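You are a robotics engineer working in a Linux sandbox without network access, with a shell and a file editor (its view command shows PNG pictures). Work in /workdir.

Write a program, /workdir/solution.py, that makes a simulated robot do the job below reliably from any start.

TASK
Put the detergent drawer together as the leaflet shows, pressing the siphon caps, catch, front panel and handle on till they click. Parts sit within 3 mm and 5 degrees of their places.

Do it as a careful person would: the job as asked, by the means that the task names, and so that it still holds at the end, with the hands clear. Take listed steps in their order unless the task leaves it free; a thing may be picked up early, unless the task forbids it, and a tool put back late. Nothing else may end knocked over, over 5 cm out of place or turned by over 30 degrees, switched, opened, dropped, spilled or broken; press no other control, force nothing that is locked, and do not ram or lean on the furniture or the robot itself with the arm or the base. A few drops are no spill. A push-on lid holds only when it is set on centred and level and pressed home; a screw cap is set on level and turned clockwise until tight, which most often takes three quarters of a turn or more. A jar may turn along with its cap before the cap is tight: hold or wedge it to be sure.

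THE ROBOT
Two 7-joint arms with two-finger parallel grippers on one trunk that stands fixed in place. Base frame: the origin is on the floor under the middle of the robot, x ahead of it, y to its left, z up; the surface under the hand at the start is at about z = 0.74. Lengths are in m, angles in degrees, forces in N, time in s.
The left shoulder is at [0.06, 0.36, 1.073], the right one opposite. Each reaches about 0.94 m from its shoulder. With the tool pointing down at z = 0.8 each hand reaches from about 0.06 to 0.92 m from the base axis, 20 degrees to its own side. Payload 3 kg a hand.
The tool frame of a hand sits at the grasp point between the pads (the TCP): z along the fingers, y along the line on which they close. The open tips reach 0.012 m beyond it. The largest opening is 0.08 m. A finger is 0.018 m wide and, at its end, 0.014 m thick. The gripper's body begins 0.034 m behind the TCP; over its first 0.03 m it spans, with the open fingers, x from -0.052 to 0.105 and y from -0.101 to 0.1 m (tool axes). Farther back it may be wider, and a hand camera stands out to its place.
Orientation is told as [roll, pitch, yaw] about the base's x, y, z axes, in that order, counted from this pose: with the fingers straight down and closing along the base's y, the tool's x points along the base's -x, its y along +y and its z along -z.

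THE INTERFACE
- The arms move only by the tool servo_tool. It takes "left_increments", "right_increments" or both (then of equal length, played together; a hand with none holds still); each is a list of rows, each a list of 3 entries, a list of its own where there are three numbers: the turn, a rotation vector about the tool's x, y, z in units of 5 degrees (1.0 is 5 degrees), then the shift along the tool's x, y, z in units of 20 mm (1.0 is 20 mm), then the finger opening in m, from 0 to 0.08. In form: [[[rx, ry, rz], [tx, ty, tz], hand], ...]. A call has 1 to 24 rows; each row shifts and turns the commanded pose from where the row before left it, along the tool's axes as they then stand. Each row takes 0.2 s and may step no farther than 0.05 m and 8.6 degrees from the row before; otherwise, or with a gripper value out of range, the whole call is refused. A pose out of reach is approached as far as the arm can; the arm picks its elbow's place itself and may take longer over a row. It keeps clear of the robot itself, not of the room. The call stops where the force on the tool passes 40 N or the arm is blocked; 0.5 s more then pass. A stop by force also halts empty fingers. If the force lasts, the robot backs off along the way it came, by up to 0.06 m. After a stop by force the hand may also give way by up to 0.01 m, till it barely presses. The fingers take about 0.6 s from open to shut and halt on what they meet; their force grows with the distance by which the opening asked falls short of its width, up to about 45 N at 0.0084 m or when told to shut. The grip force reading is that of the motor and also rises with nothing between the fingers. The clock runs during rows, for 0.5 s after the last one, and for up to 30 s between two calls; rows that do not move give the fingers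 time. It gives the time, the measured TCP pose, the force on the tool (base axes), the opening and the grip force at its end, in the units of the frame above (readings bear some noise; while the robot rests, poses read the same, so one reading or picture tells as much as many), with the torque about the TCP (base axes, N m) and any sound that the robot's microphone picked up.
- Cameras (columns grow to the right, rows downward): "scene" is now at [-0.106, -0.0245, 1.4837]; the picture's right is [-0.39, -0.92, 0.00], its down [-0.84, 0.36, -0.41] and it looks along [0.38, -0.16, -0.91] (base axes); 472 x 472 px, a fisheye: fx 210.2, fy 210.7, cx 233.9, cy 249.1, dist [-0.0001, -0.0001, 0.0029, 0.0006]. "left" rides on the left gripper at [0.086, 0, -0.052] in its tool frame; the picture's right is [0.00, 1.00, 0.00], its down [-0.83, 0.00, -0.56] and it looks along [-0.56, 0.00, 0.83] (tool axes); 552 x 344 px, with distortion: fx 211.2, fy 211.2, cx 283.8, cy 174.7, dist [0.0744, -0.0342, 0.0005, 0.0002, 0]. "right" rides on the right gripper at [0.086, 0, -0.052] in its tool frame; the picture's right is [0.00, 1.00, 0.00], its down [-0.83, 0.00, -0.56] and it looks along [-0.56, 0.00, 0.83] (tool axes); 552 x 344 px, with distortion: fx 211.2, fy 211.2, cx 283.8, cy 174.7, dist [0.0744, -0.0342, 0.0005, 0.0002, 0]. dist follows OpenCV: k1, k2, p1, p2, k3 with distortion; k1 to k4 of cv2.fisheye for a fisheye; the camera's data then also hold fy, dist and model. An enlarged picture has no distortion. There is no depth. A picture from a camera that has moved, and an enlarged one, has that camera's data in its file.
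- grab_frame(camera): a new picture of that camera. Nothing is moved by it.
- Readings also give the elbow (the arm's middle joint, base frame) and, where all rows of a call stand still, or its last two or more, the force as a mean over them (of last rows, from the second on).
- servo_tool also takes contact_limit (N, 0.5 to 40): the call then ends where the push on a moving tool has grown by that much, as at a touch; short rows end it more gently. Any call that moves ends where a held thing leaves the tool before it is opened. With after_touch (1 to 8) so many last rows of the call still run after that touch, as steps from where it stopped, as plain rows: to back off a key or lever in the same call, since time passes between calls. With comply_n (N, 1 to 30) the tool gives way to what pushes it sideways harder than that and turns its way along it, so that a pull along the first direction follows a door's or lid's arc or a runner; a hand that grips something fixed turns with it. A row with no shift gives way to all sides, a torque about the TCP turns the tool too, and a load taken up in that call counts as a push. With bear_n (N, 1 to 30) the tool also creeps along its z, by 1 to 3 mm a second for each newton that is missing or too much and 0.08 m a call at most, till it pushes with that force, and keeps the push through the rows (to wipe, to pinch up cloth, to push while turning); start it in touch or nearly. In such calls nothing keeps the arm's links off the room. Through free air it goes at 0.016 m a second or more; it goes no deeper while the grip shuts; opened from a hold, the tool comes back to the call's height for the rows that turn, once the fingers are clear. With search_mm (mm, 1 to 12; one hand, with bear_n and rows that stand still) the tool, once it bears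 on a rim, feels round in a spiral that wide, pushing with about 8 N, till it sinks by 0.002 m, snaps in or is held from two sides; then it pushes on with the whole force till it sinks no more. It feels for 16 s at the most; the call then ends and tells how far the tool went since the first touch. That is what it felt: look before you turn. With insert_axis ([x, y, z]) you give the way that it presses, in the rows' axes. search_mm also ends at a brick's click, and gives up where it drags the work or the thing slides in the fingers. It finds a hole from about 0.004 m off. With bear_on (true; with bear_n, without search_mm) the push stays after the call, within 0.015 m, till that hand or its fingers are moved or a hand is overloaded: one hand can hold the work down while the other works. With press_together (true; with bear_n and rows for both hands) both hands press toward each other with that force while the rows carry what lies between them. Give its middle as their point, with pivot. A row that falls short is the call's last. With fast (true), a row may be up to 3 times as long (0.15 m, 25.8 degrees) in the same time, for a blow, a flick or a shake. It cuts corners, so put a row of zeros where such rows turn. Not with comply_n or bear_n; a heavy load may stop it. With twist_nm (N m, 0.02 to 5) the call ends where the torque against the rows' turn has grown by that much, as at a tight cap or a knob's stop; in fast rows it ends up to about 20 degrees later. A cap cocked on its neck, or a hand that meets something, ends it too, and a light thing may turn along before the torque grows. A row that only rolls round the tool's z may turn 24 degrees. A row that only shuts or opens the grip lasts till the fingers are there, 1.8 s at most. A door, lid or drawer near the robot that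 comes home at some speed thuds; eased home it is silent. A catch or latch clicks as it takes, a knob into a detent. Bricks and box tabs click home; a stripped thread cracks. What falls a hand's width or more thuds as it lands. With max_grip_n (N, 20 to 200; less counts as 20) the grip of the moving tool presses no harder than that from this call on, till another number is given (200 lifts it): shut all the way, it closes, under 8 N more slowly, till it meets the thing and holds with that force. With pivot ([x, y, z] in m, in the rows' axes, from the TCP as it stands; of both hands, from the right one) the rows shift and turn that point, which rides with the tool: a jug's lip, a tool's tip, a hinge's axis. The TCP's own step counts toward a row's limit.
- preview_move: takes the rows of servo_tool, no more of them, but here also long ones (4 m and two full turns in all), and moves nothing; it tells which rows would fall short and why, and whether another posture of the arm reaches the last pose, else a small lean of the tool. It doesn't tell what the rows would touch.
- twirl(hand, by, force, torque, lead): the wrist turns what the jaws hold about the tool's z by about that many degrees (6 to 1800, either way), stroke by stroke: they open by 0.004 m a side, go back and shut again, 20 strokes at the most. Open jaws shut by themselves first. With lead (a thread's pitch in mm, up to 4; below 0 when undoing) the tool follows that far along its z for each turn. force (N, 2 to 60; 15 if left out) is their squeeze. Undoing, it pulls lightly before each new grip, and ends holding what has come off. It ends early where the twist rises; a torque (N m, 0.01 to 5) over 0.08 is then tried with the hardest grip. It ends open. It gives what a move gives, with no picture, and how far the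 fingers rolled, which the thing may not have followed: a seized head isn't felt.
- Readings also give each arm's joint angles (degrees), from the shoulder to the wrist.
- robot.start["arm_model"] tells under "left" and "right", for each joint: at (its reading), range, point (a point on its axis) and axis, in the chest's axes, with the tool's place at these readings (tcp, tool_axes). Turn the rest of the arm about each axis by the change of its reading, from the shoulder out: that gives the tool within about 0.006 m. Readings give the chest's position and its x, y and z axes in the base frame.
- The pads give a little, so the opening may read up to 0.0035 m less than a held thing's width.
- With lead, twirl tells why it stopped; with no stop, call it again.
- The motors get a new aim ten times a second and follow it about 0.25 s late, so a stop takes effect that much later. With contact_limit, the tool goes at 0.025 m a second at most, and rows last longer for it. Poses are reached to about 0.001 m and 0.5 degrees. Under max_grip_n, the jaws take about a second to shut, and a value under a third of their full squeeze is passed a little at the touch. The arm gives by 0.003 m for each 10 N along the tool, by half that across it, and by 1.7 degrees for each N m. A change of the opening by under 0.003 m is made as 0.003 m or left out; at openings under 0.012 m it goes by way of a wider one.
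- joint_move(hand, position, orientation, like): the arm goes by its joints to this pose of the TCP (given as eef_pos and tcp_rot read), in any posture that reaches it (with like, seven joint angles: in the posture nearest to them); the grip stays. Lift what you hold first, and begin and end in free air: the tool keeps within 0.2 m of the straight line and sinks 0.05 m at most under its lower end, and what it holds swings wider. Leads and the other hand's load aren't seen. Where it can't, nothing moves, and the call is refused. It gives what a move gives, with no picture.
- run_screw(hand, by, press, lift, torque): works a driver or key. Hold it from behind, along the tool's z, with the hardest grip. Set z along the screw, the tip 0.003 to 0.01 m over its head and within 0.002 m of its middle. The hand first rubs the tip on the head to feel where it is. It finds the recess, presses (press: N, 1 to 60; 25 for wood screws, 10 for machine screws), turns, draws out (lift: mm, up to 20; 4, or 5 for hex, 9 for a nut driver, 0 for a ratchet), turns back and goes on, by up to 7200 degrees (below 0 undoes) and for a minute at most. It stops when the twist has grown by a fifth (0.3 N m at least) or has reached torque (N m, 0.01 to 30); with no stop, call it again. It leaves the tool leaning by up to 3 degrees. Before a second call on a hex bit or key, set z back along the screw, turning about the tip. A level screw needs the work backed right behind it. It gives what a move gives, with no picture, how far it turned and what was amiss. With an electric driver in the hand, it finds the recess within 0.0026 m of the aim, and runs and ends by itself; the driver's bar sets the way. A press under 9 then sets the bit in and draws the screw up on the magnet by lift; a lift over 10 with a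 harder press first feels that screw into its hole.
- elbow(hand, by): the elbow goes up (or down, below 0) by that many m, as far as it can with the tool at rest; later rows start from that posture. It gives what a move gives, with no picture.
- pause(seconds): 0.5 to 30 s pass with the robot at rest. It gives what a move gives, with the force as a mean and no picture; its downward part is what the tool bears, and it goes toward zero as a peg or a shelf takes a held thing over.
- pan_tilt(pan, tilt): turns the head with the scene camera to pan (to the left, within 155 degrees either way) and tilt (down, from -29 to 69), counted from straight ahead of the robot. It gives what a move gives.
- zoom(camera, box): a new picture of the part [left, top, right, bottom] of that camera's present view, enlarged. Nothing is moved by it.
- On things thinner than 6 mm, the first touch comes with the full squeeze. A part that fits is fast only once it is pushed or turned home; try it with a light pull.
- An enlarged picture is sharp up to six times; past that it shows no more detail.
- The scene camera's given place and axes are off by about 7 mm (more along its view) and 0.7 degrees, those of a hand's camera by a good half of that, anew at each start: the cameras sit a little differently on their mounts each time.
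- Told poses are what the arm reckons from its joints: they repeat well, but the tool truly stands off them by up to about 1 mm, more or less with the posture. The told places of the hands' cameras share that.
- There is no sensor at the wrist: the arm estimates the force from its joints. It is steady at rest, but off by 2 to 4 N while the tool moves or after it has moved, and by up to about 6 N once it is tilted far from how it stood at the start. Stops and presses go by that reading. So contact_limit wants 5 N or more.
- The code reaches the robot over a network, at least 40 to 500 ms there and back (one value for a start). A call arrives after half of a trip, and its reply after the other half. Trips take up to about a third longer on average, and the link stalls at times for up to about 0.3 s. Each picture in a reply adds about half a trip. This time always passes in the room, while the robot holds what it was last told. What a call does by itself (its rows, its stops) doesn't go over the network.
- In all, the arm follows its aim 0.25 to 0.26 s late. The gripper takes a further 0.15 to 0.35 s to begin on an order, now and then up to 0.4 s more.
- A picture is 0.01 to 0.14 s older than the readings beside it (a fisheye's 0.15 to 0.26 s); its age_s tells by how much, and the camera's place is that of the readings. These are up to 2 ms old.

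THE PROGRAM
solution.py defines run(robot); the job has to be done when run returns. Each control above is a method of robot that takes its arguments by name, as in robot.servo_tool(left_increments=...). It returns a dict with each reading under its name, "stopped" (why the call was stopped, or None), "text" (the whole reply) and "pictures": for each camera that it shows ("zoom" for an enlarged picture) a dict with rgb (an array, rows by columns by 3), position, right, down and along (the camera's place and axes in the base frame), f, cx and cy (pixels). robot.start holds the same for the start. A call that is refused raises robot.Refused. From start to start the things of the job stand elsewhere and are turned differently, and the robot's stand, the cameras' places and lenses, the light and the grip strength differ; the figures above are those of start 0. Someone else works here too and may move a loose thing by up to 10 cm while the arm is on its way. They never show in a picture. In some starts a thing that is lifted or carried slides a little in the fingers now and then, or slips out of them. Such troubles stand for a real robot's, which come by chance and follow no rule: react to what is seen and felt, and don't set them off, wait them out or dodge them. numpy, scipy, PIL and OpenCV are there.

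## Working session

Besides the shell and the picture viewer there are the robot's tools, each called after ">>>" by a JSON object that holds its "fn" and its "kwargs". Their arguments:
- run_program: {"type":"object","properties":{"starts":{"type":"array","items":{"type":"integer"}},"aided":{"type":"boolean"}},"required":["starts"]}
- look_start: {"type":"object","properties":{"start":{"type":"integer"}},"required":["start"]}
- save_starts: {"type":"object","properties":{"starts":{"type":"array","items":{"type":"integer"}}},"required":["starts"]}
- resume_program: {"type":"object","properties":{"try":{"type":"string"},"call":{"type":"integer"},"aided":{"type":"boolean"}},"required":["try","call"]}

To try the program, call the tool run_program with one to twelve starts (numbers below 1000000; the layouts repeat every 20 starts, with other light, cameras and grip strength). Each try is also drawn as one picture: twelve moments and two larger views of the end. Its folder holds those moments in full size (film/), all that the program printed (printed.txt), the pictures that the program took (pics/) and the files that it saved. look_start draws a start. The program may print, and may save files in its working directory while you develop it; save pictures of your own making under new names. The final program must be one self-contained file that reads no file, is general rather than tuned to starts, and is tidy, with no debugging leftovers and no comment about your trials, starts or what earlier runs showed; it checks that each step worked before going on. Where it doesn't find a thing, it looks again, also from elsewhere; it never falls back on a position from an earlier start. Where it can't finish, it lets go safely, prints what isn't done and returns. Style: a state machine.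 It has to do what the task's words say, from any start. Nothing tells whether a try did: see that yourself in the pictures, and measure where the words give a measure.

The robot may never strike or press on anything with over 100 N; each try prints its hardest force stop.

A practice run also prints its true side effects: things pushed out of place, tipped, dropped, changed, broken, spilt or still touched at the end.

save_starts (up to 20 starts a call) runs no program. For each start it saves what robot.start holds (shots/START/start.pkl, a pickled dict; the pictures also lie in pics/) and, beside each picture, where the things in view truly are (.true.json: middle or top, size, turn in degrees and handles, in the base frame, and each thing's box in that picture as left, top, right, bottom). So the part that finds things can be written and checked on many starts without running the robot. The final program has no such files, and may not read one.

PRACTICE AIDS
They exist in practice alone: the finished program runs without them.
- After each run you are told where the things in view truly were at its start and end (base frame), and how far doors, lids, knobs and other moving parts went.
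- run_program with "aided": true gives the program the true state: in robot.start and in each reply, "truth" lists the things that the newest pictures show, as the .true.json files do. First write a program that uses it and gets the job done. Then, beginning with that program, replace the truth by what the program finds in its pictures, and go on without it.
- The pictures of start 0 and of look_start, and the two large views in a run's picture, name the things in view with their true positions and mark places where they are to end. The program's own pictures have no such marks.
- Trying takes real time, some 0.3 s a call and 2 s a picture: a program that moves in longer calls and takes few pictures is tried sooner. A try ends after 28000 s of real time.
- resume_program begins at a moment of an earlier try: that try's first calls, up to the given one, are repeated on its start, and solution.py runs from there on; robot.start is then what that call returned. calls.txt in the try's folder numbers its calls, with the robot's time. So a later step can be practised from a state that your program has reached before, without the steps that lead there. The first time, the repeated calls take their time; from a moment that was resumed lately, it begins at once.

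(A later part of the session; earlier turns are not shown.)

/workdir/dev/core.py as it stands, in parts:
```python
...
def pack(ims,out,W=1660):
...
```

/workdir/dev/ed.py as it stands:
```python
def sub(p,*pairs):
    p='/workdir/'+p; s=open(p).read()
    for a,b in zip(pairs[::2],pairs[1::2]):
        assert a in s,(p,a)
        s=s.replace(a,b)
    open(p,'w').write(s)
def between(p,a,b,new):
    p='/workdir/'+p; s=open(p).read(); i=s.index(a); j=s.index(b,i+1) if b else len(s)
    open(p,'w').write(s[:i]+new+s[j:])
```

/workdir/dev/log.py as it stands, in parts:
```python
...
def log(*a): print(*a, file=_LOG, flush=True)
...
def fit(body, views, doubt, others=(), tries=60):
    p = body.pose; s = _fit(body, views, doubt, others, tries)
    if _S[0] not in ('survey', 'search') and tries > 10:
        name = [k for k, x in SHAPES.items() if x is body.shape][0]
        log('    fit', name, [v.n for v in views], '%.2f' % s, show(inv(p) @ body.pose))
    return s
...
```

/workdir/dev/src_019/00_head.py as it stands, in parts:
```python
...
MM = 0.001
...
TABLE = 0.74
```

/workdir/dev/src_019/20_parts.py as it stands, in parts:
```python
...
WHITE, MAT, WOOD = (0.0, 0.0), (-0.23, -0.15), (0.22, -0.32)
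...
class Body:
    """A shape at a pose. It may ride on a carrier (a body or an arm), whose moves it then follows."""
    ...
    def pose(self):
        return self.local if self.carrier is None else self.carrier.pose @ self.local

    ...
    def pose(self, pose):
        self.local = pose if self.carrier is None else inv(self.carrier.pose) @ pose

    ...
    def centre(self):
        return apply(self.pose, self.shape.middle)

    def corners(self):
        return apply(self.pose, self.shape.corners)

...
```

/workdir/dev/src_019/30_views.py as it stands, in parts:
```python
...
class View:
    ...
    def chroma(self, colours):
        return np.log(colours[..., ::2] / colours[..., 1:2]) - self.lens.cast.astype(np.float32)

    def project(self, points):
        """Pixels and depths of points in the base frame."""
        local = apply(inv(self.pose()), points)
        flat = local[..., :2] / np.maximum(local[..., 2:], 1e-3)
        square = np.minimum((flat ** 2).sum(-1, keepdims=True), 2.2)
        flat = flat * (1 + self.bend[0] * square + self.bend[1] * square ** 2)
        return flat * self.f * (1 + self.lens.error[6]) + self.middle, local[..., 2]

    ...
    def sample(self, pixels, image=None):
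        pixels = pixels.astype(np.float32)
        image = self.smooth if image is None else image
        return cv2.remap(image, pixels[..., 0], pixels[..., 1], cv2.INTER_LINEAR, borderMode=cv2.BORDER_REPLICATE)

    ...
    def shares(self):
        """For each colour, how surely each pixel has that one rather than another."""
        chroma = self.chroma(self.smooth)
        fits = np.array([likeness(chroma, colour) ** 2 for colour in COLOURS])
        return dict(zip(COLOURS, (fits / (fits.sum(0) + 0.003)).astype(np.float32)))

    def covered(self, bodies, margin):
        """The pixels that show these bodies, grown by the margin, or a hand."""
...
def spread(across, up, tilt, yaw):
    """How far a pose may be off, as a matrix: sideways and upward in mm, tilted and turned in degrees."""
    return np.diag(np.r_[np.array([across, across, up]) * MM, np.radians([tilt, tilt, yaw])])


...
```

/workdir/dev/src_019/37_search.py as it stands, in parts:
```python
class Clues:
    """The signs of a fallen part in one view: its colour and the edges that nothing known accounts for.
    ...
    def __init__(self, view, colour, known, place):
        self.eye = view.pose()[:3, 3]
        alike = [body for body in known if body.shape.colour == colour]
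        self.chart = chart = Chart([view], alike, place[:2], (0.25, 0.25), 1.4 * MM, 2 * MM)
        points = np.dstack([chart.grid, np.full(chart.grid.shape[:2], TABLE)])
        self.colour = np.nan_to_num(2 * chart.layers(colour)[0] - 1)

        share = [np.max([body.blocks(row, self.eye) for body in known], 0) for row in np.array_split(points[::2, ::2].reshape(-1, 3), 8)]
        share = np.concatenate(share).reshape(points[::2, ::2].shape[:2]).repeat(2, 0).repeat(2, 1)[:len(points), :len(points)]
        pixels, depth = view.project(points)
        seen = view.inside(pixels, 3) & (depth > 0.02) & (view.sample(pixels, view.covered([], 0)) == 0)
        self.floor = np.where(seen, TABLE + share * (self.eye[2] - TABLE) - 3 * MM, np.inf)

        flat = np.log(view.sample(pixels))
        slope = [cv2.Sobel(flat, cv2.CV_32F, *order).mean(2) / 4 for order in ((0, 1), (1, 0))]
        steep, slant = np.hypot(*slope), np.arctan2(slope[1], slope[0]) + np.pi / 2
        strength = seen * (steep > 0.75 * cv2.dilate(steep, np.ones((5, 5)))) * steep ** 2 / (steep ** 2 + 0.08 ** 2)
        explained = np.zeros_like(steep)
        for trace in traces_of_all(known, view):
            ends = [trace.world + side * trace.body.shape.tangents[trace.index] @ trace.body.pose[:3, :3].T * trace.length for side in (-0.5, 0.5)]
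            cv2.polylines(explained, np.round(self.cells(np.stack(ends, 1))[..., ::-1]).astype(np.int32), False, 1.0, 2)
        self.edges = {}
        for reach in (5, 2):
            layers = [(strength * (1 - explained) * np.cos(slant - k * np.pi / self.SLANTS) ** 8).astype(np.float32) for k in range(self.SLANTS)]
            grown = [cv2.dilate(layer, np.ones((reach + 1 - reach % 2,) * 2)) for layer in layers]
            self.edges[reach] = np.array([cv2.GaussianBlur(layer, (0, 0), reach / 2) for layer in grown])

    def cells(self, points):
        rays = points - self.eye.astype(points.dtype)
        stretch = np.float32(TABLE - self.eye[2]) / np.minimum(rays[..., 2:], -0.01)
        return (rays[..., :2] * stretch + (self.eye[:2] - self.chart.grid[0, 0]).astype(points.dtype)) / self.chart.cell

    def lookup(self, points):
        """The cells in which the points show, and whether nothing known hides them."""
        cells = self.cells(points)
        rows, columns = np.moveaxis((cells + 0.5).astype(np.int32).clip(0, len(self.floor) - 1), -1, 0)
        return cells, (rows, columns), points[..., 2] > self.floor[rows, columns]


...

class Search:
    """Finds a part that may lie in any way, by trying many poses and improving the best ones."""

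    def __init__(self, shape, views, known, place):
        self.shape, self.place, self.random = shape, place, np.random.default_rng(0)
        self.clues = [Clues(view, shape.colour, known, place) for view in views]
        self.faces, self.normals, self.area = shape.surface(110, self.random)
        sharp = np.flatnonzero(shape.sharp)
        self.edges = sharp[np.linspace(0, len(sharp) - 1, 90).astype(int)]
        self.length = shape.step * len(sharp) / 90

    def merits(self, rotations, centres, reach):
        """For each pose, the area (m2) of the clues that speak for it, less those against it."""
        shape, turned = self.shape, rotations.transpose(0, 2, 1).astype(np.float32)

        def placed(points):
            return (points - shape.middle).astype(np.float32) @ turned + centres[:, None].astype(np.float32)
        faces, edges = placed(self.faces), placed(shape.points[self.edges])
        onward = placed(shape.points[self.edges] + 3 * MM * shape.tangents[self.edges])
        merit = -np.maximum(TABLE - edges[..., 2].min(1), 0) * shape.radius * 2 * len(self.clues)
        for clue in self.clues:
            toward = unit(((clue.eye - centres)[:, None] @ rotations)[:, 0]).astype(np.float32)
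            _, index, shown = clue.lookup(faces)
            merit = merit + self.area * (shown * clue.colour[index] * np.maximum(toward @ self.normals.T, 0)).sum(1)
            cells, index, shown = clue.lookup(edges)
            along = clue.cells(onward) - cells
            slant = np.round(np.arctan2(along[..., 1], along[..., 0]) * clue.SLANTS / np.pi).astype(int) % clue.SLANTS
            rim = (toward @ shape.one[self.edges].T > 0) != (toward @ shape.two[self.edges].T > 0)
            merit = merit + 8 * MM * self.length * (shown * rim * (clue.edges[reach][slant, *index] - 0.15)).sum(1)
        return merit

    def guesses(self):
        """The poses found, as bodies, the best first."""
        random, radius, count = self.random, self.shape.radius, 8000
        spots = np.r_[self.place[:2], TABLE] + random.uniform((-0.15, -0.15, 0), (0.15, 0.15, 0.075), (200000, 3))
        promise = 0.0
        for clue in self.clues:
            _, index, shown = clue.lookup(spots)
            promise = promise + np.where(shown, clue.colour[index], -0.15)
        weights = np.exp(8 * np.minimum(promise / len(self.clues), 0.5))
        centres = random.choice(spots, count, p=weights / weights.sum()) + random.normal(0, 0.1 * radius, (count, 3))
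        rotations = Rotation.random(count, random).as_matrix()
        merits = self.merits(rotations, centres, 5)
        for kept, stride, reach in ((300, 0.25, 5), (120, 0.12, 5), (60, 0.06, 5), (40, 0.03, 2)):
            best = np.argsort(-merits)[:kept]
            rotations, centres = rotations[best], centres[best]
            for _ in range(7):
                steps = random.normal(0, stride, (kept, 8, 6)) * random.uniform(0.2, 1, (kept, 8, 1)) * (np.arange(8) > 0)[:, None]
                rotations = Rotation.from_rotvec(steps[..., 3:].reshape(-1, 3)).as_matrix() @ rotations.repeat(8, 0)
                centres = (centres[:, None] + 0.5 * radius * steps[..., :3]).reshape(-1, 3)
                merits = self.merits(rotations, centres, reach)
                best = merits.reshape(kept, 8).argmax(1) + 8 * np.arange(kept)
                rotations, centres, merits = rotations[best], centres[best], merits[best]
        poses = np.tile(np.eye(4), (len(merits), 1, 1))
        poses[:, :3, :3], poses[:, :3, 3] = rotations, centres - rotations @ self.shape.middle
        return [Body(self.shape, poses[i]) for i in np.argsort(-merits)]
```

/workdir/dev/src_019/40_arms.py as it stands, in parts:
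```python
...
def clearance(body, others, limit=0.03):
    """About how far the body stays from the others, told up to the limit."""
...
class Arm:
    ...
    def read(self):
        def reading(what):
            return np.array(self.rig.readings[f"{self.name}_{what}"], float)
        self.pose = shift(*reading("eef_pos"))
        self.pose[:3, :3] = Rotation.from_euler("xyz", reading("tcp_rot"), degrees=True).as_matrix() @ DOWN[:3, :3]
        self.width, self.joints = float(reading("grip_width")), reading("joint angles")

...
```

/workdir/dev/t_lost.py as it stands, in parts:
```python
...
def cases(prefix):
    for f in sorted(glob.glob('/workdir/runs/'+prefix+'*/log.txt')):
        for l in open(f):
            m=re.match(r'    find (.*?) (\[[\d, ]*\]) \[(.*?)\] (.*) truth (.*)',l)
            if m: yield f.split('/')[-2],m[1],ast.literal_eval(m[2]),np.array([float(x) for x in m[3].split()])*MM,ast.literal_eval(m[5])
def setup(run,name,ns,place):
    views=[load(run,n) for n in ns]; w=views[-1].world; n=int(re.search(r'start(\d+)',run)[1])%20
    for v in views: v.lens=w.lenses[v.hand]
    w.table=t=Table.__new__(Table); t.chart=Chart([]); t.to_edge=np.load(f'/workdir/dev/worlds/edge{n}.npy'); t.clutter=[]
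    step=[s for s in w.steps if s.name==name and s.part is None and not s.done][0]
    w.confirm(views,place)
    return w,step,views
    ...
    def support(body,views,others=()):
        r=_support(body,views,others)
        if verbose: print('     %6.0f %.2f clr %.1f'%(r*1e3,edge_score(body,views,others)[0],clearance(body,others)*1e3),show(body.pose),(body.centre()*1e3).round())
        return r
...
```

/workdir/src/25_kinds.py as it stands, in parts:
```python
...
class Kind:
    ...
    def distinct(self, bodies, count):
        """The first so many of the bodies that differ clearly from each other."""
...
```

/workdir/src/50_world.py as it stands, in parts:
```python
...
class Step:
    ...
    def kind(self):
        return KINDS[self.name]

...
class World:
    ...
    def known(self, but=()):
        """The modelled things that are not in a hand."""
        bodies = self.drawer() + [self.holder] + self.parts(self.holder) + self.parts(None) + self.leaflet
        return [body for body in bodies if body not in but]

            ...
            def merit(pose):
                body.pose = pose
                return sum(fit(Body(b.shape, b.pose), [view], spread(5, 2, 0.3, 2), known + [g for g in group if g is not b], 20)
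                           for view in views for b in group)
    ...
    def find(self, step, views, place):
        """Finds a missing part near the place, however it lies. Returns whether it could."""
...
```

View /tmp/o.png

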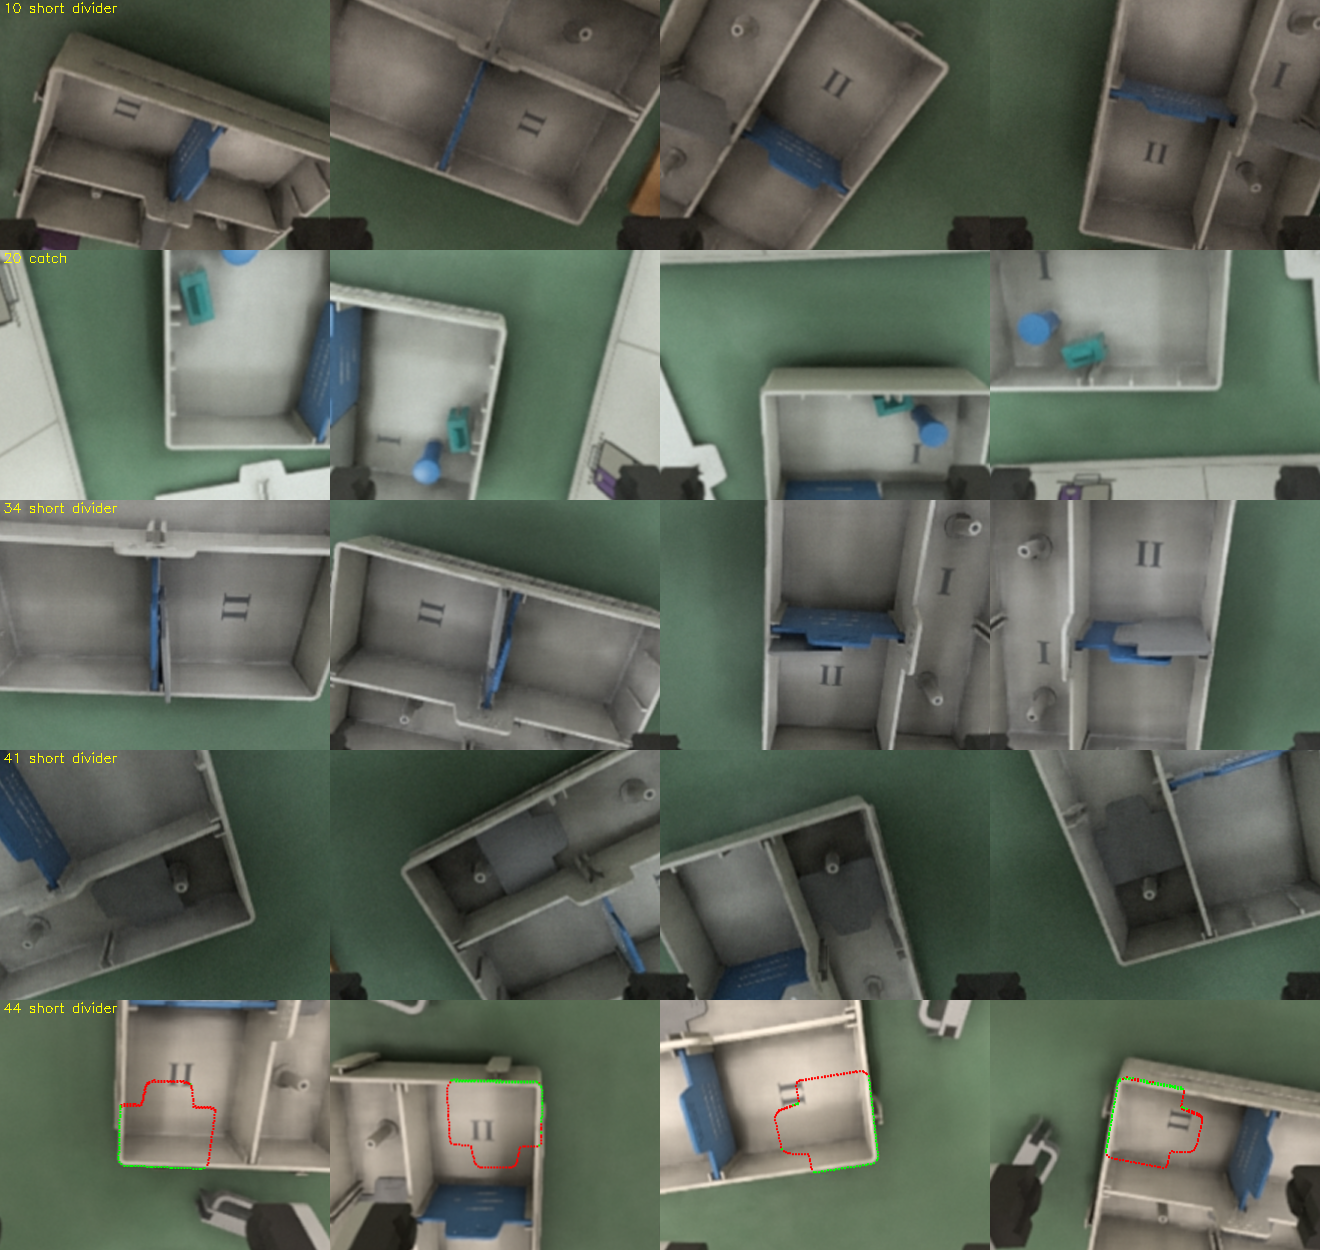

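```bash
cd /workdir && cp -r src dev/src_021 && cat > dev/t_lost2.py <<'E'
"""usage: t_lost2.py RUNPREFIX [index...]  one line per logged find: ok / WRONG / none"""
import sys
__name__='lib'
exec(open('/workdir/dev/t_lost.py').read())
args=[a for a in sys.argv[2:] if a!='-v']; part=[a for a in args if '/' in a]; args=[a for a in args if '/' not in a]
for i,(run,name,ns,place,tr) in enumerate(cases(sys.argv[1])):
    if args and str(i) not in args: continue
    if part and i%int(part[0].split('/')[1])!=int(part[0].split('/')[0]): continue
    w,step,views=setup(run,name,ns,place); t=time.time(); ok=w.find(step,views,place)
    near=min([np.linalg.norm((np.array(T[0])-place)[:2]) for T in tr],default=9)
    if ok:
        c=step.part.centre(); T=min(tr,key=lambda t:np.linalg.norm(c-t[0])) if tr else None; off=np.linalg.norm(c-T[0])*1e3 if T else -1
        tilt=np.degrees(np.arccos(step.part.pose[2,2]))
        print(i,run[-2:],name,'ok' if off<7 and T and abs(tilt-T[2])<12 else 'WRONG','off %.0f tilt %.0f/%s'%(off,tilt,T and T[2]),'askew' if step.askew else 'seat' if step.part.carrier else 'level',getattr(w,'note',''),'%.0fs'%(time.time()-t),flush=True)
    else: print(i,run[-2:],name,'none (truth %.0f mm from place)'%(near*1e3),getattr(w,'note',''),'%.0fs'%(time.time()-t),flush=True)
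E
(python3 dev/t_lost2.py 019 0/2 > /tmp/a0.txt 2>&1 &  python3 dev/t_lost2.py 019 1/2 > /tmp/a1.txt 2>&1; wait); sort -n /tmp/a0.txt /tmp/a1.txt | tee /tmp/base019.txt | grep -v " ok " ; grep -c " ok " /tmp/base019.txt
```

```text
                          frozen, match_args, kw_only, slots,
                          frozen, match_args, kw_only, slots,
                          weakref_slot)
                          weakref_slot)
                 ^^^^^^^^^^^^
                 ^^^^^^^^^^^^
                 _is_kw_only))):
                 _is_kw_only))):
         ^^^^^^^^^^^^^^^^^^^^^^^^^^^^^^^^^^^^^^^^
         ^^^^^^^^^^^^^^^^^^^^^^^^^^^^^^^^^^^^^^^^
        ~~~~~~~~^^^^^^^^^^^^^^^^^^^^^^^^^^^^^^^^^^^^^^^^^^^^^
        ~~~~~~~~^^^^^^^^^^^^^^^^^^^^^^^^^^^^^^^^^^^^^^^^^^^^^
     ~~~~~~~~~^^^^^^^^^^
     ~~~~~~~~~^^^^^^^^^^
    @dataclass(eq=False)
    @dataclass(eq=False)
    and _is_type(type, cls, dataclasses, dataclasses.KW_ONLY,
    and _is_type(type, cls, dataclasses, dataclasses.KW_ONLY,
    exec(open('/workdir/dev/t_lost.py').read())
    exec(open('/workdir/dev/t_lost.py').read())
    ns = sys.modules.get(cls.__module__).__dict__
    ns = sys.modules.get(cls.__module__).__dict__
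    return _process_class(cls, init, repr, eq, order, unsafe_hash,
    return _process_class(cls, init, repr, eq, order, unsafe_hash,
    ~~~~^^^^^^^^^^^^^^^^^^^^^^^^^^^^^^^^^^^^^^^
    ~~~~^^^^^^^^^^^^^^^^^^^^^^^^^^^^^^^^^^^^^^^
  File "/workdir/dev/t_lost2.py", line 4, in <module>
  File "/workdir/dev/t_lost2.py", line 4, in <module>
  File "/workdir/src/60_planner.py", line 19, in <module>
  File "/workdir/src/60_planner.py", line 19, in <module>
  File "<string>", line 1, in <module>
  File "<string>", line 1, in <module>
  File "<string>", line 1, in <module>
  File "<string>", line 1, in <module>
  File "<string>", line 2, in <module>
  File "<string>", line 2, in <module>
  File "<string>", line 2, in <module>
  File "<string>", line 2, in <module>
AttributeError: 'NoneType' object has no attribute '__dict__'. Did you mean: '__dir__'?
AttributeError: 'NoneType' object has no attribute '__dict__'. Did you mean: '__dir__'?
Traceback (most recent call last):
Traceback (most recent call last):
0
```

```bash
cd /workdir && sed -i "s/^__name__='lib'$//; s#exec(open('/workdir/dev/t_lost.py').read())#exec(open('/workdir/dev/t_lost.py').read().split('if __name__')[0])#" dev/t_lost2.py && cat > dev/lost.sh <<'E'
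#!/bin/bash
# usage: lost.sh RUNPREFIX [indices]  -> /tmp/lost.txt
cd /workdir; export OMP_NUM_THREADS=1 OPENBLAS_NUM_THREADS=1
python3 dev/t_lost2.py "$@" 0/2 > /tmp/a0.txt 2>/tmp/e0.txt & python3 dev/t_lost2.py "$@" 1/2 > /tmp/a1.txt 2>/tmp/e1.txt; wait
sort -n /tmp/a0.txt /tmp/a1.txt > /tmp/lost.txt; tail -n 4 /tmp/e0.txt
E
chmod +x dev/lost.sh; dev/lost.sh 019; cp /tmp/lost.txt /tmp/base019.txt; grep -v " ok " /tmp/lost.txt; grep -c " ok " /tmp/lost.txt
```

```text
9 82 short divider WRONG off 2 tilt 164/71 askew  4s
10 82 short divider none (truth 95 mm from place)  3s
11 82 short divider none (truth 51 mm from place)  3s
12 82 short divider none (truth 272 mm from place)  3s
20 83 catch none (truth 55 mm from place)  3s
21 83 catch none (truth 94 mm from place)  3s
22 83 catch none (truth 333 mm from place)  3s
34 86 short divider none (truth 4 mm from place)  3s
35 86 short divider none (truth 45 mm from place)  3s
36 86 short divider none (truth 280 mm from place)  3s
39 86 cap none (truth 105 mm from place)  3s
41 87 short divider none (truth 30 mm from place)  3s
42 87 short divider WRONG off 151 tilt 90/93 askew  4s
43 87 short divider WRONG off 142 tilt 95/90 askew  4s
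44 87 short divider WRONG off 144 tilt 89/90 askew  4s
45 87 short divider none (truth 102 mm from place)  3s
46 87 short divider none (truth 51 mm from place)  3s
47 87 cap none (truth 182 mm from place)  3s
48 87 insert none (truth 229 mm from place)  3s
31
```

```bash
cd /workdir && python3 - <<'E'
exec(open('dev/ed.py').read())
between('src/37_search.py','    def guesses(self):',None,'''    def merit(self, body):
        return self.merits(body.pose[None, :3, :3], body.centre()[None], 2)[0]

    def draw(self, count):
        """Random rotations and centres, more of them where the part's colour shows. Most lie on a face, or nearly."""
        random, shape = self.random, self.shape
        spots = np.r_[self.place[:2], TABLE] + random.uniform((-0.15, -0.15, 0), (0.15, 0.15, 0.075), (10 * count, 3))
        promise = 0.0
        for clue in self.clues:
            _, index, shown = clue.lookup(spots)
            promise = promise + np.where(shown, clue.colour[index], -0.15)
        weights = np.exp(8 * np.minimum(promise / len(self.clues), 0.5))
        centres = random.choice(spots, count, p=weights / weights.sum()) + random.normal(0, 0.1 * shape.radius, (count, 3))
        tips = random.normal(0, 1, (count, 3)) * random.choice((0, 0.15, 2), (count, 1))
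        yaws = np.outer(random.uniform(0, 2 * np.pi, count), (0, 0, 1))
        faces = Rotation.create_group("O")[random.integers(24, size=count)]
        rotations = (Rotation.from_rotvec(tips) * Rotation.from_rotvec(yaws) * faces).as_matrix()
        lowest = TABLE + 2 * MM - (rotations[:, 2] @ (shape.corners - shape.middle).T).min(1)
        centres[:, 2] = np.where(random.random(count) < 0.6, lowest, np.maximum(centres[:, 2], lowest))
        return rotations, centres

    def guesses(self):
        """The poses found, as bodies, the best first."""
        random, radius = self.random, self.shape.radius
        draws = [self.draw(5000) for _ in range(16)]
        merits = np.concatenate([self.merits(*draw, 5) for draw in draws])
        rotations, centres = (np.concatenate(batches) for batches in zip(*draws))
        for kept, stride, reach in ((600, 0.2, 5), (300, 0.1, 5), (150, 0.06, 5), (100, 0.03, 2)):
            best = np.argsort(-merits)[:kept]
            rotations, centres = rotations[best], centres[best]
            for _ in range(7):
                steps = random.normal(0, stride, (kept, 8, 6)) * random.uniform(0.2, 1, (kept, 8, 1)) * (np.arange(8) > 0)[:, None]
                rotations = Rotation.from_rotvec(steps[..., 3:].reshape(-1, 3)).as_matrix() @ rotations.repeat(8, 0)
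                centres = (centres[:, None] + 0.5 * radius * steps[..., :3]).reshape(-1, 3)
                merits = self.merits(rotations, centres, reach)
                best = merits.reshape(kept, 8).argmax(1) + 8 * np.arange(kept)
                rotations, centres, merits = rotations[best], centres[best], merits[best]
        poses = np.tile(np.eye(4), (len(merits), 1, 1))
        poses[:, :3, :3], poses[:, :3, 3] = rotations, centres - rotations @ self.shape.middle
        return [Body(self.shape, poses[i]) for i in np.argsort(-merits)]
''')
E
cat > dev/t_lost3.py <<'E'
"""usage: t_lost3.py RUNPREFIX index...  lists the search's candidates"""
exec(open('/workdir/dev/t_lost.py').read().split('if __name__')[0])
for i,(run,name,ns,place,tr) in enumerate(cases(sys.argv[1])):
    if str(i) not in sys.argv[2:]: continue
    w,step,views=setup(run,name,ns,place); others=w.known(); t=time.time(); S=Search(step.kind.shape,views,others,place); G=step.kind.distinct(S.guesses(),8)
    T=min(tr,key=lambda T:np.linalg.norm((np.array(T[0])-place)[:2])); print(i,name,T,'%.0fs'%(time.time()-t))
    for b in G:
        m0=S.merit(b); s=fit(b,views,spread(3,3,4,4),others,20)
        print('   off %3.0f tilt %3.0f m0 %5.0f m %5.0f fit %.2f sup %4.0f clr %.1f'%(np.linalg.norm(b.centre()-T[0])*1e3,np.degrees(np.arccos(b.pose[2,2])),m0*1e6,S.merit(b)*1e6,s,support(b,views,others)*1e3,clearance(b,others)*1e3))
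E
python3 dev/t_lost3.py 019 9 10 11 20 34 41 44
```

```text
9 short divider ([0.625, 0.06, 0.796], 83.0, 71) 7s
   off 124 tilt 128 m0  2558 m   772 fit 0.21 sup  -17 clr -2.0
   off 129 tilt 154 m0  2328 m  1126 fit 0.19 sup  -50 clr -1.9
   off 125 tilt  81 m0  2252 m   140 fit 0.16 sup  -58 clr -1.9
   off 132 tilt 137 m0  2227 m  1471 fit 0.20 sup  -23 clr -1.7
   off 130 tilt  21 m0  2224 m   659 fit 0.19 sup  -63 clr -1.9
   off 118 tilt 149 m0  2197 m  2083 fit 0.21 sup  -34 clr 4.7
   off 107 tilt 107 m0  2174 m  1594 fit 0.21 sup  -48 clr -2.0
   off 127 tilt 125 m0  2151 m  1027 fit 0.28 sup   51 clr -0.9
10 short divider ([0.532, 0.072, 0.796], 157.0, 68) 7s
   off  73 tilt  10 m0  2275 m  1336 fit 0.22 sup  -35 clr -1.4
   off  67 tilt  87 m0  2240 m  1671 fit 0.24 sup   26 clr 4.3
   off  57 tilt   8 m0  2207 m  1536 fit 0.24 sup    8 clr 5.6
   off  73 tilt 172 m0  2161 m  1511 fit 0.24 sup  -13 clr 4.5
   off  72 tilt  92 m0  2082 m  1406 fit 0.24 sup   -9 clr 5.7
   off  77 tilt 118 m0  1991 m  1416 fit 0.20 sup  -29 clr -1.5
   off  64 tilt 166 m0  1958 m   935 fit 0.23 sup  -13 clr -1.6
   off  62 tilt  84 m0  1957 m   706 fit 0.18 sup  -54 clr -2.0
11 short divider ([0.532, 0.072, 0.796], 157.0, 68) 6s
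   off  62 tilt  30 m0  1947 m  1306 fit 0.21 sup  -41 clr 0.2
   off  56 tilt  85 m0  1936 m  1172 fit 0.21 sup   13 clr -0.2
   off  63 tilt 105 m0  1928 m   898 fit 0.18 sup  -63 clr -1.4
   off  61 tilt 112 m0  1908 m  1290 fit 0.19 sup  -58 clr 1.6
   off  73 tilt 133 m0  1869 m  1732 fit 0.27 sup   40 clr -0.3
   off  58 tilt 166 m0  1864 m  1310 fit 0.20 sup  -48 clr 3.5
   off  63 tilt  26 m0  1837 m  1813 fit 0.23 sup  -14 clr 0.1
   off  73 tilt 129 m0  1804 m  1561 fit 0.25 sup    6 clr -1.8
20 catch ([0.697, -0.135, 0.759], -74.0, 0) 6s
   off   7 tilt 114 m0  2932 m  1981 fit 0.22 sup  -21 clr -4.6
   off   9 tilt  91 m0  2692 m  1871 fit 0.25 sup    2 clr -2.9
   off   7 tilt 104 m0  2676 m  2339 fit 0.23 sup  -12 clr -3.8
   off   7 tilt 104 m0  2618 m  2088 fit 0.23 sup   -6 clr -4.9
   off   8 tilt  59 m0  2537 m  1942 fit 0.18 sup  -49 clr -4.5
   off   8 tilt  96 m0  2343 m  1997 fit 0.23 sup   -9 clr -4.4
34 short divider ([0.609, -0.089, 0.775], 7.0, 90) 7s
   off  90 tilt 142 m0  2177 m  1455 fit 0.19 sup  -47 clr -1.5
   off  89 tilt  90 m0  2149 m  1697 fit 0.22 sup  -19 clr 0.1
   off  90 tilt  29 m0  2099 m  1301 fit 0.18 sup  -60 clr -1.7
   off  87 tilt  75 m0  2090 m  1520 fit 0.19 sup  -63 clr -1.9
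   off 112 tilt 149 m0  2077 m   897 fit 0.21 sup  -33 clr -1.7
   off 111 tilt 109 m0  2075 m   679 fit 0.22 sup  -28 clr -1.8
   off  92 tilt 112 m0  2068 m  1239 fit 0.23 sup    5 clr -1.8
   off  87 tilt 116 m0  2054 m  1609 fit 0.18 sup  -96 clr 1.9
41 short divider ([0.701, 0.001, 0.747], 8.0, 93) 7s
   off 112 tilt 117 m0  2436 m  1437 fit 0.19 sup  -68 clr -1.8
   off 117 tilt  96 m0  2252 m  1640 fit 0.22 sup  -31 clr 3.3
   off 130 tilt  88 m0  2218 m  1624 fit 0.19 sup  -44 clr -0.5
   off 112 tilt  67 m0  2197 m  1751 fit 0.18 sup  -85 clr -1.5
   off 113 tilt 147 m0  2194 m  1603 fit 0.19 sup  -54 clr 1.3
   off 131 tilt  20 m0  2187 m  1676 fit 0.22 sup  -24 clr 2.9
   off 115 tilt 147 m0  2181 m  1720 fit 0.19 sup  -45 clr 0.9
   off 116 tilt 118 m0  2163 m  1307 fit 0.22 sup  -29 clr -0.3
44 short divider ([0.534, -0.26, 0.745], 89.0, 90) 6s
   off 144 tilt  89 m0 12921 m 12704 fit 0.31 sup  103 clr 30.0
   off 125 tilt  94 m0 12867 m 12551 fit 0.25 sup   35 clr 30.0
   off 145 tilt  86 m0 12783 m 12449 fit 0.29 sup   64 clr 30.0
   off 106 tilt 126 m0 12734 m 12371 fit 0.26 sup   17 clr 30.0
   off 123 tilt  99 m0 12704 m  8668 fit 0.23 sup  -16 clr 30.0
   off 107 tilt  89 m0 12599 m 12318 fit 0.30 sup   86 clr 30.0
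   off 104 tilt  93 m0 12566 m 12429 fit 0.19 sup  -64 clr 30.0
   off 119 tilt 104 m0 12555 m 12415 fit 0.24 sup    3 clr 28.2
```

```bash
cd /workdir && cat > dev/t_clues.py <<'E'
exec(open('/workdir/dev/t_lost.py').read().split('if __name__')[0])
ims=[]
for i,(run,name,ns,place,tr) in enumerate(cases(sys.argv[1])):
    if str(i) not in sys.argv[2:]: continue
    w,step,views=setup(run,name,ns,place); others=w.known()
    T=min(tr,key=lambda T:np.linalg.norm((np.array(T[0])-place)[:2]))
    for v in views[:4:2]:
        c=Clues(v,step.kind.shape.colour,others,place); pts=np.dstack([c.chart.grid,np.full(c.chart.grid.shape[:2],TABLE)])
        rgb=v.sample(v.project(pts)[0]).clip(0,255).astype(np.uint8)
        e=c.edges[2].max(0); im=np.dstack([e*255,np.maximum(c.colour,0)*255,np.maximum(-c.colour,0)*90]).clip(0,255).astype(np.uint8)
        p=c.cells(np.array(T[0]))[::-1]
        for x in (rgb,im):
            x=cv2.resize(cv2.getRectSubPix(np.ascontiguousarray(x),(200,200),tuple(map(float,p))),(330,330)); cv2.circle(x,(165,165),3,(255,255,0),-1); ims.append(x)
pack(ims,'/tmp/o.png',1330)
E
python3 dev/t_clues.py 019 10 20 34 41
```

```text
(no output)
```

View /tmp/o.png

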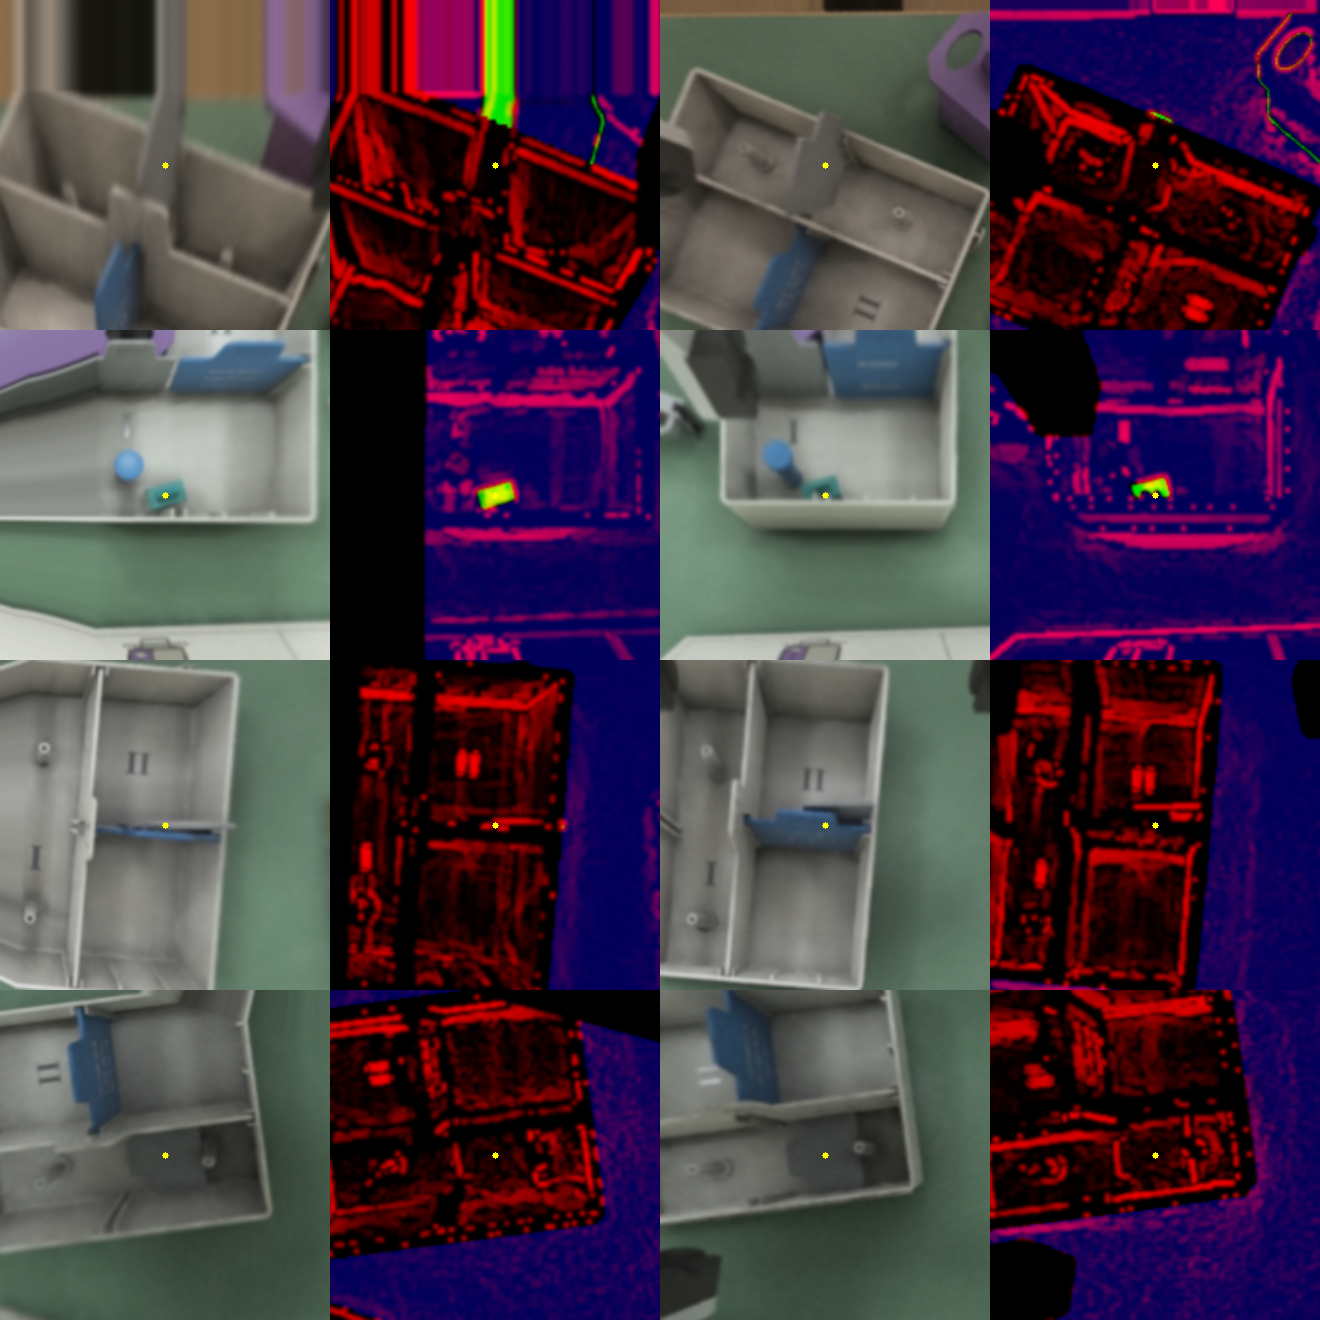

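```bash
cd /workdir && cat > dev/t_tint.py <<'E'
exec(open('/workdir/dev/t_lost.py').read().split('if __name__')[0])
ims=[]
for i,(run,name,ns,place,tr) in enumerate(cases(sys.argv[1])):
    if str(i) not in sys.argv[2:]: continue
    w,step,views=setup(run,name,ns,place); others=w.known()
    T=min(tr,key=lambda T:np.linalg.norm((np.array(T[0])-place)[:2]))
    for v in views[1:4:2]:
        ch=v.chroma(cv2.GaussianBlur(v.smooth,(0,0),1.2)); m=(v.covered([w.shell],0)>0)&(v.covered([],0)==0)&(v.shares[WHITE]>0.5)
        ref=np.median(ch[m],0); tint=(ch-ref)@np.array([-0.3,1.0]); print(i,ref,np.percentile(tint[m],[5,25,75,95,99]))
        im=np.dstack([np.maximum(tint,0)*2500,np.maximum(-tint,0)*1500,0*tint]).clip(0,255).astype(np.uint8)
        p=v.project(np.array(T[0])[None])[0][0]
        for x in (v.rgb,im): ims.append(cv2.resize(cv2.getRectSubPix(np.ascontiguousarray(x),(200,150),tuple(map(float,p))),(330,250)))
pack(ims,'/tmp/o.png',1330)
E
python3 dev/t_tint.py 019 9 11 34 41
```

```text
9 [-0.   -0.02] [-0.04 -0.01  0.01  0.04  0.07]
9 [-0.   -0.03] [-0.04 -0.01  0.02  0.04  0.09]
11 [-0.   -0.03] [-0.05 -0.02  0.02  0.03  0.08]
11 [ 0.   -0.03] [-0.05 -0.01  0.01  0.03  0.09]
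34 [ 0.   -0.04] [-0.04 -0.01  0.01  0.03  0.09]
34 [ 0.   -0.03] [-0.04 -0.01  0.01  0.04  0.08]
41 [-0.   -0.04] [-0.05 -0.02  0.02  0.06  0.08]
41 [ 0.   -0.02] [-0.05 -0.02  0.02  0.03  0.09]
```

View /tmp/o.png

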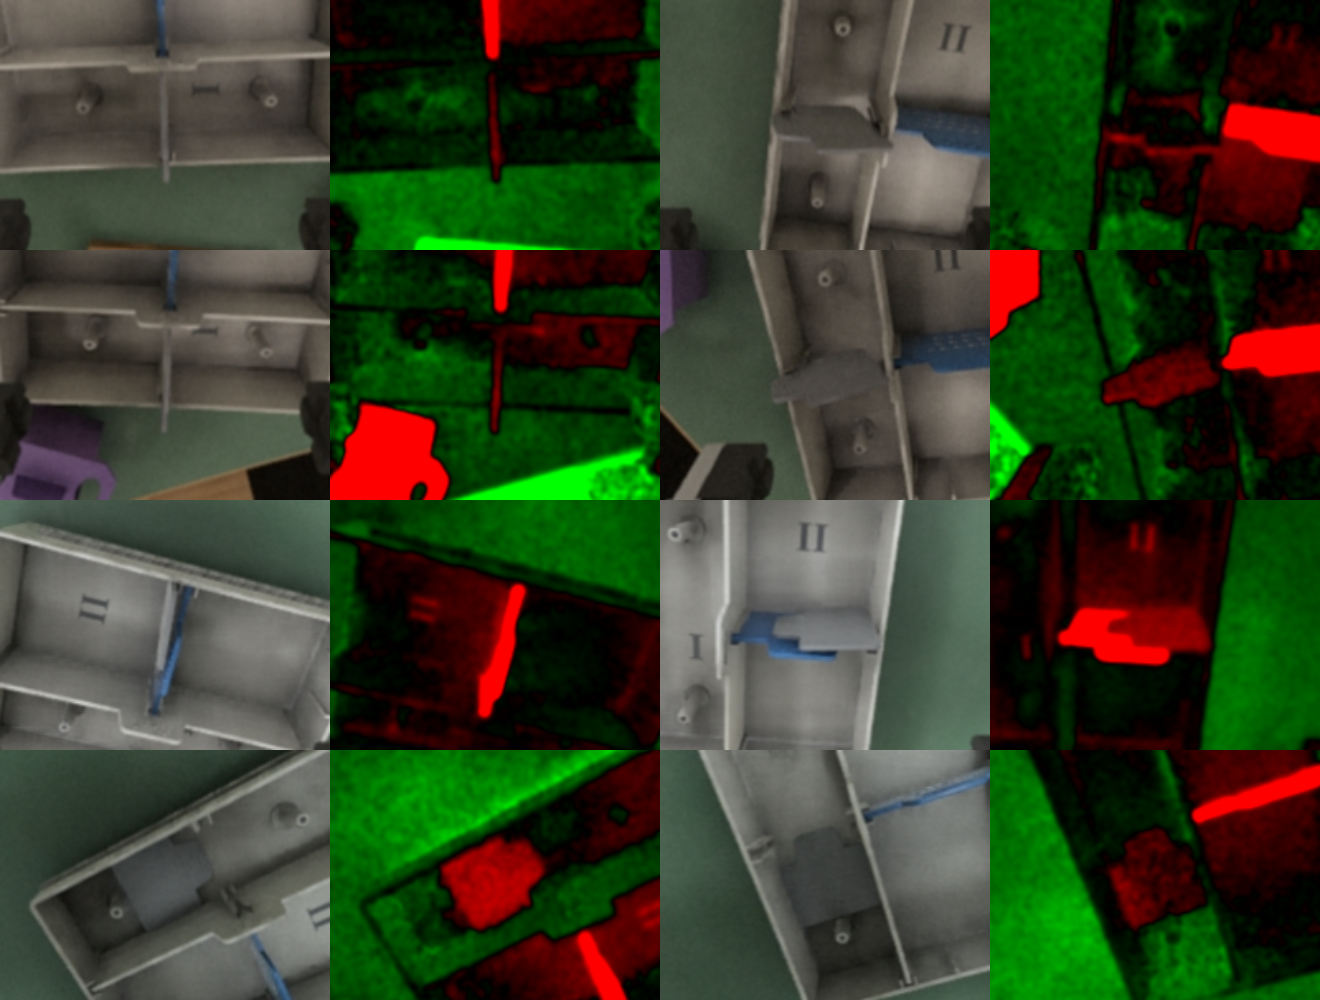

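```bash
cd /workdir && python3 - <<'E'
exec(open('dev/ed.py').read())
sub('src/37_search.py',
'''        flat = np.log(view.sample(pixels))
        slope = [cv2.Sobel(flat, cv2.CV_32F, *order).mean(2) / 4 for order in ((0, 1), (1, 0))]
        steep, slant = np.hypot(*slope), np.arctan2(slope[1], slope[0]) + np.pi / 2
''','''        flat = np.log(view.sample(pixels)) @ np.array([[1, 1, 1], [-2, -4, 6]], np.float32).T / 3
        flat[..., 1] = cv2.GaussianBlur(flat[..., 1], (0, 0), 0.8)
        flat = 1.5 * (flat - cv2.GaussianBlur(flat, (0, 0), 2.5))
        slope = sum(cv2.Sobel(flat, cv2.CV_32F, *order) * way / 4 for order, way in (((0, 1), 1), ((1, 0), 1j)))
        doubled = (slope ** 2).sum(2)
        steep, slant = np.sqrt(np.abs(doubled)), (np.angle(doubled) + np.pi) / 2
''',
'''class Search:
    """Finds a part that may lie in any way, by trying many poses and improving the best ones."""
''','''class Room:
    """How far the points round a place are from the table and the known bodies, kept in a grid."""
    CELL, SIZE, FAR = 2 * MM, (260, 260, 60), 0.01

    def __init__(self, known, place):
        self.first = np.r_[place[:2] - self.CELL * self.SIZE[0] / 2, TABLE - self.FAR]
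        self.grid = np.minimum(np.zeros(self.SIZE, np.float32) + np.arange(self.SIZE[2]) * self.CELL - self.FAR, self.FAR)
        for body in known:
            low, high = self.cells(body.corners().min(0) - self.FAR), self.cells(body.corners().max(0) + self.FAR)
            for layer in range(low[2], high[2] + 1):
                cells = np.mgrid[low[0]:high[0] + 1, low[1]:high[1] + 1, layer:layer + 1].reshape(3, -1)
                self.grid[*cells] = np.minimum(self.grid[*cells], body.distance(self.first + cells.T * self.CELL))

    def cells(self, points):
        return ((points - self.first) / self.CELL + 0.5).astype(np.int32).clip(0, np.array(self.SIZE) - 1)

    def distance(self, points):
        return self.grid[*np.moveaxis(self.cells(points), -1, 0)]


class Search:
    """Finds a part that may lie in any way, by trying many poses and improving the best ones."""
''',
'''        self.faces, self.normals, self.area''','''        self.room = Room(known, place)
        self.faces, self.normals, self.area''',
'''        merit = -np.maximum(TABLE - edges[..., 2].min(1), 0) * shape.radius * 2 * len(self.clues)
''','''        room = self.room.distance(np.hstack([faces, edges]))
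        sunk, afloat = np.maximum(-room - 0.5 * MM, 0).mean(1), np.maximum(room.min(1) - 2 * MM, 0)
        merit = -(150 * sunk + afloat) * shape.radius * len(self.clues)
''',
"lowest = TABLE + 2 * MM -","lowest = TABLE + 4.5 * MM -")
E
python3 dev/t_lost3.py 019 9 10 11 20 34 41 | awk '/^[0-9]/{n=0} n++<5'; python3 dev/t_clues.py 019 11 34 41
```

```text
9 short divider ([0.625, 0.06, 0.796], 83.0, 71) 8s
   off 122 tilt 109 m0  1883 m   564 fit 0.20 sup  -29 clr -2.0
   off 129 tilt  27 m0  1673 m   574 fit 0.20 sup  -51 clr -1.8
   off 126 tilt  89 m0  1667 m  1358 fit 0.20 sup  -37 clr 0.1
   off   3 tilt  20 m0  1626 m  1396 fit 0.39 sup  156 clr -1.4
10 short divider ([0.532, 0.072, 0.796], 157.0, 68) 8s
   off  75 tilt  89 m0  1919 m  -262 fit 0.18 sup  -49 clr -1.9
   off  75 tilt  17 m0  1869 m  -301 fit 0.17 sup  -55 clr -1.9
   off  67 tilt  85 m0  1724 m   793 fit 0.19 sup  -50 clr -1.3
   off  72 tilt 165 m0  1653 m  -326 fit 0.21 sup  -24 clr -1.8
11 short divider ([0.532, 0.072, 0.796], 157.0, 68) 8s
   off  67 tilt 106 m0  1681 m  1212 fit 0.21 sup  -32 clr 0.2
   off  69 tilt  26 m0  1567 m   250 fit 0.19 sup  -54 clr -1.5
   off  66 tilt  76 m0  1550 m   542 fit 0.21 sup  -18 clr -1.4
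   off  59 tilt 114 m0  1510 m   557 fit 0.19 sup  -53 clr -1.5
20 catch ([0.697, -0.135, 0.759], -74.0, 0) 7s
   off   7 tilt 100 m0  2502 m  1832 fit 0.25 sup    8 clr -3.7
   off   8 tilt  95 m0  2500 m  2123 fit 0.22 sup  -13 clr -5.0
   off   2 tilt   3 m0  2370 m   -44 fit 0.38 sup   90 clr -1.7
   off  10 tilt  81 m0  2143 m  1594 fit 0.23 sup  -13 clr -3.1
34 short divider ([0.609, -0.089, 0.775], 7.0, 90) 8s
   off  87 tilt  91 m0  1789 m  1531 fit 0.24 sup    8 clr -0.2
   off  91 tilt 155 m0  1770 m   331 fit 0.21 sup  -42 clr -1.4
   off  89 tilt 118 m0  1747 m  1187 fit 0.22 sup  -10 clr -1.4
   off  93 tilt 107 m0  1744 m   -73 fit 0.20 sup  -40 clr -1.7
41 short divider ([0.701, 0.001, 0.747], 8.0, 93) 8s
   off 116 tilt 122 m0  1685 m   -98 fit 0.17 sup  -79 clr -2.0
   off 119 tilt 137 m0  1658 m  -936 fit 0.24 sup   -3 clr -1.5
   off 117 tilt  18 m0  1629 m   982 fit 0.24 sup    8 clr 1.5
   off 116 tilt 104 m0  1601 m   523 fit 0.22 sup  -27 clr 2.5
```

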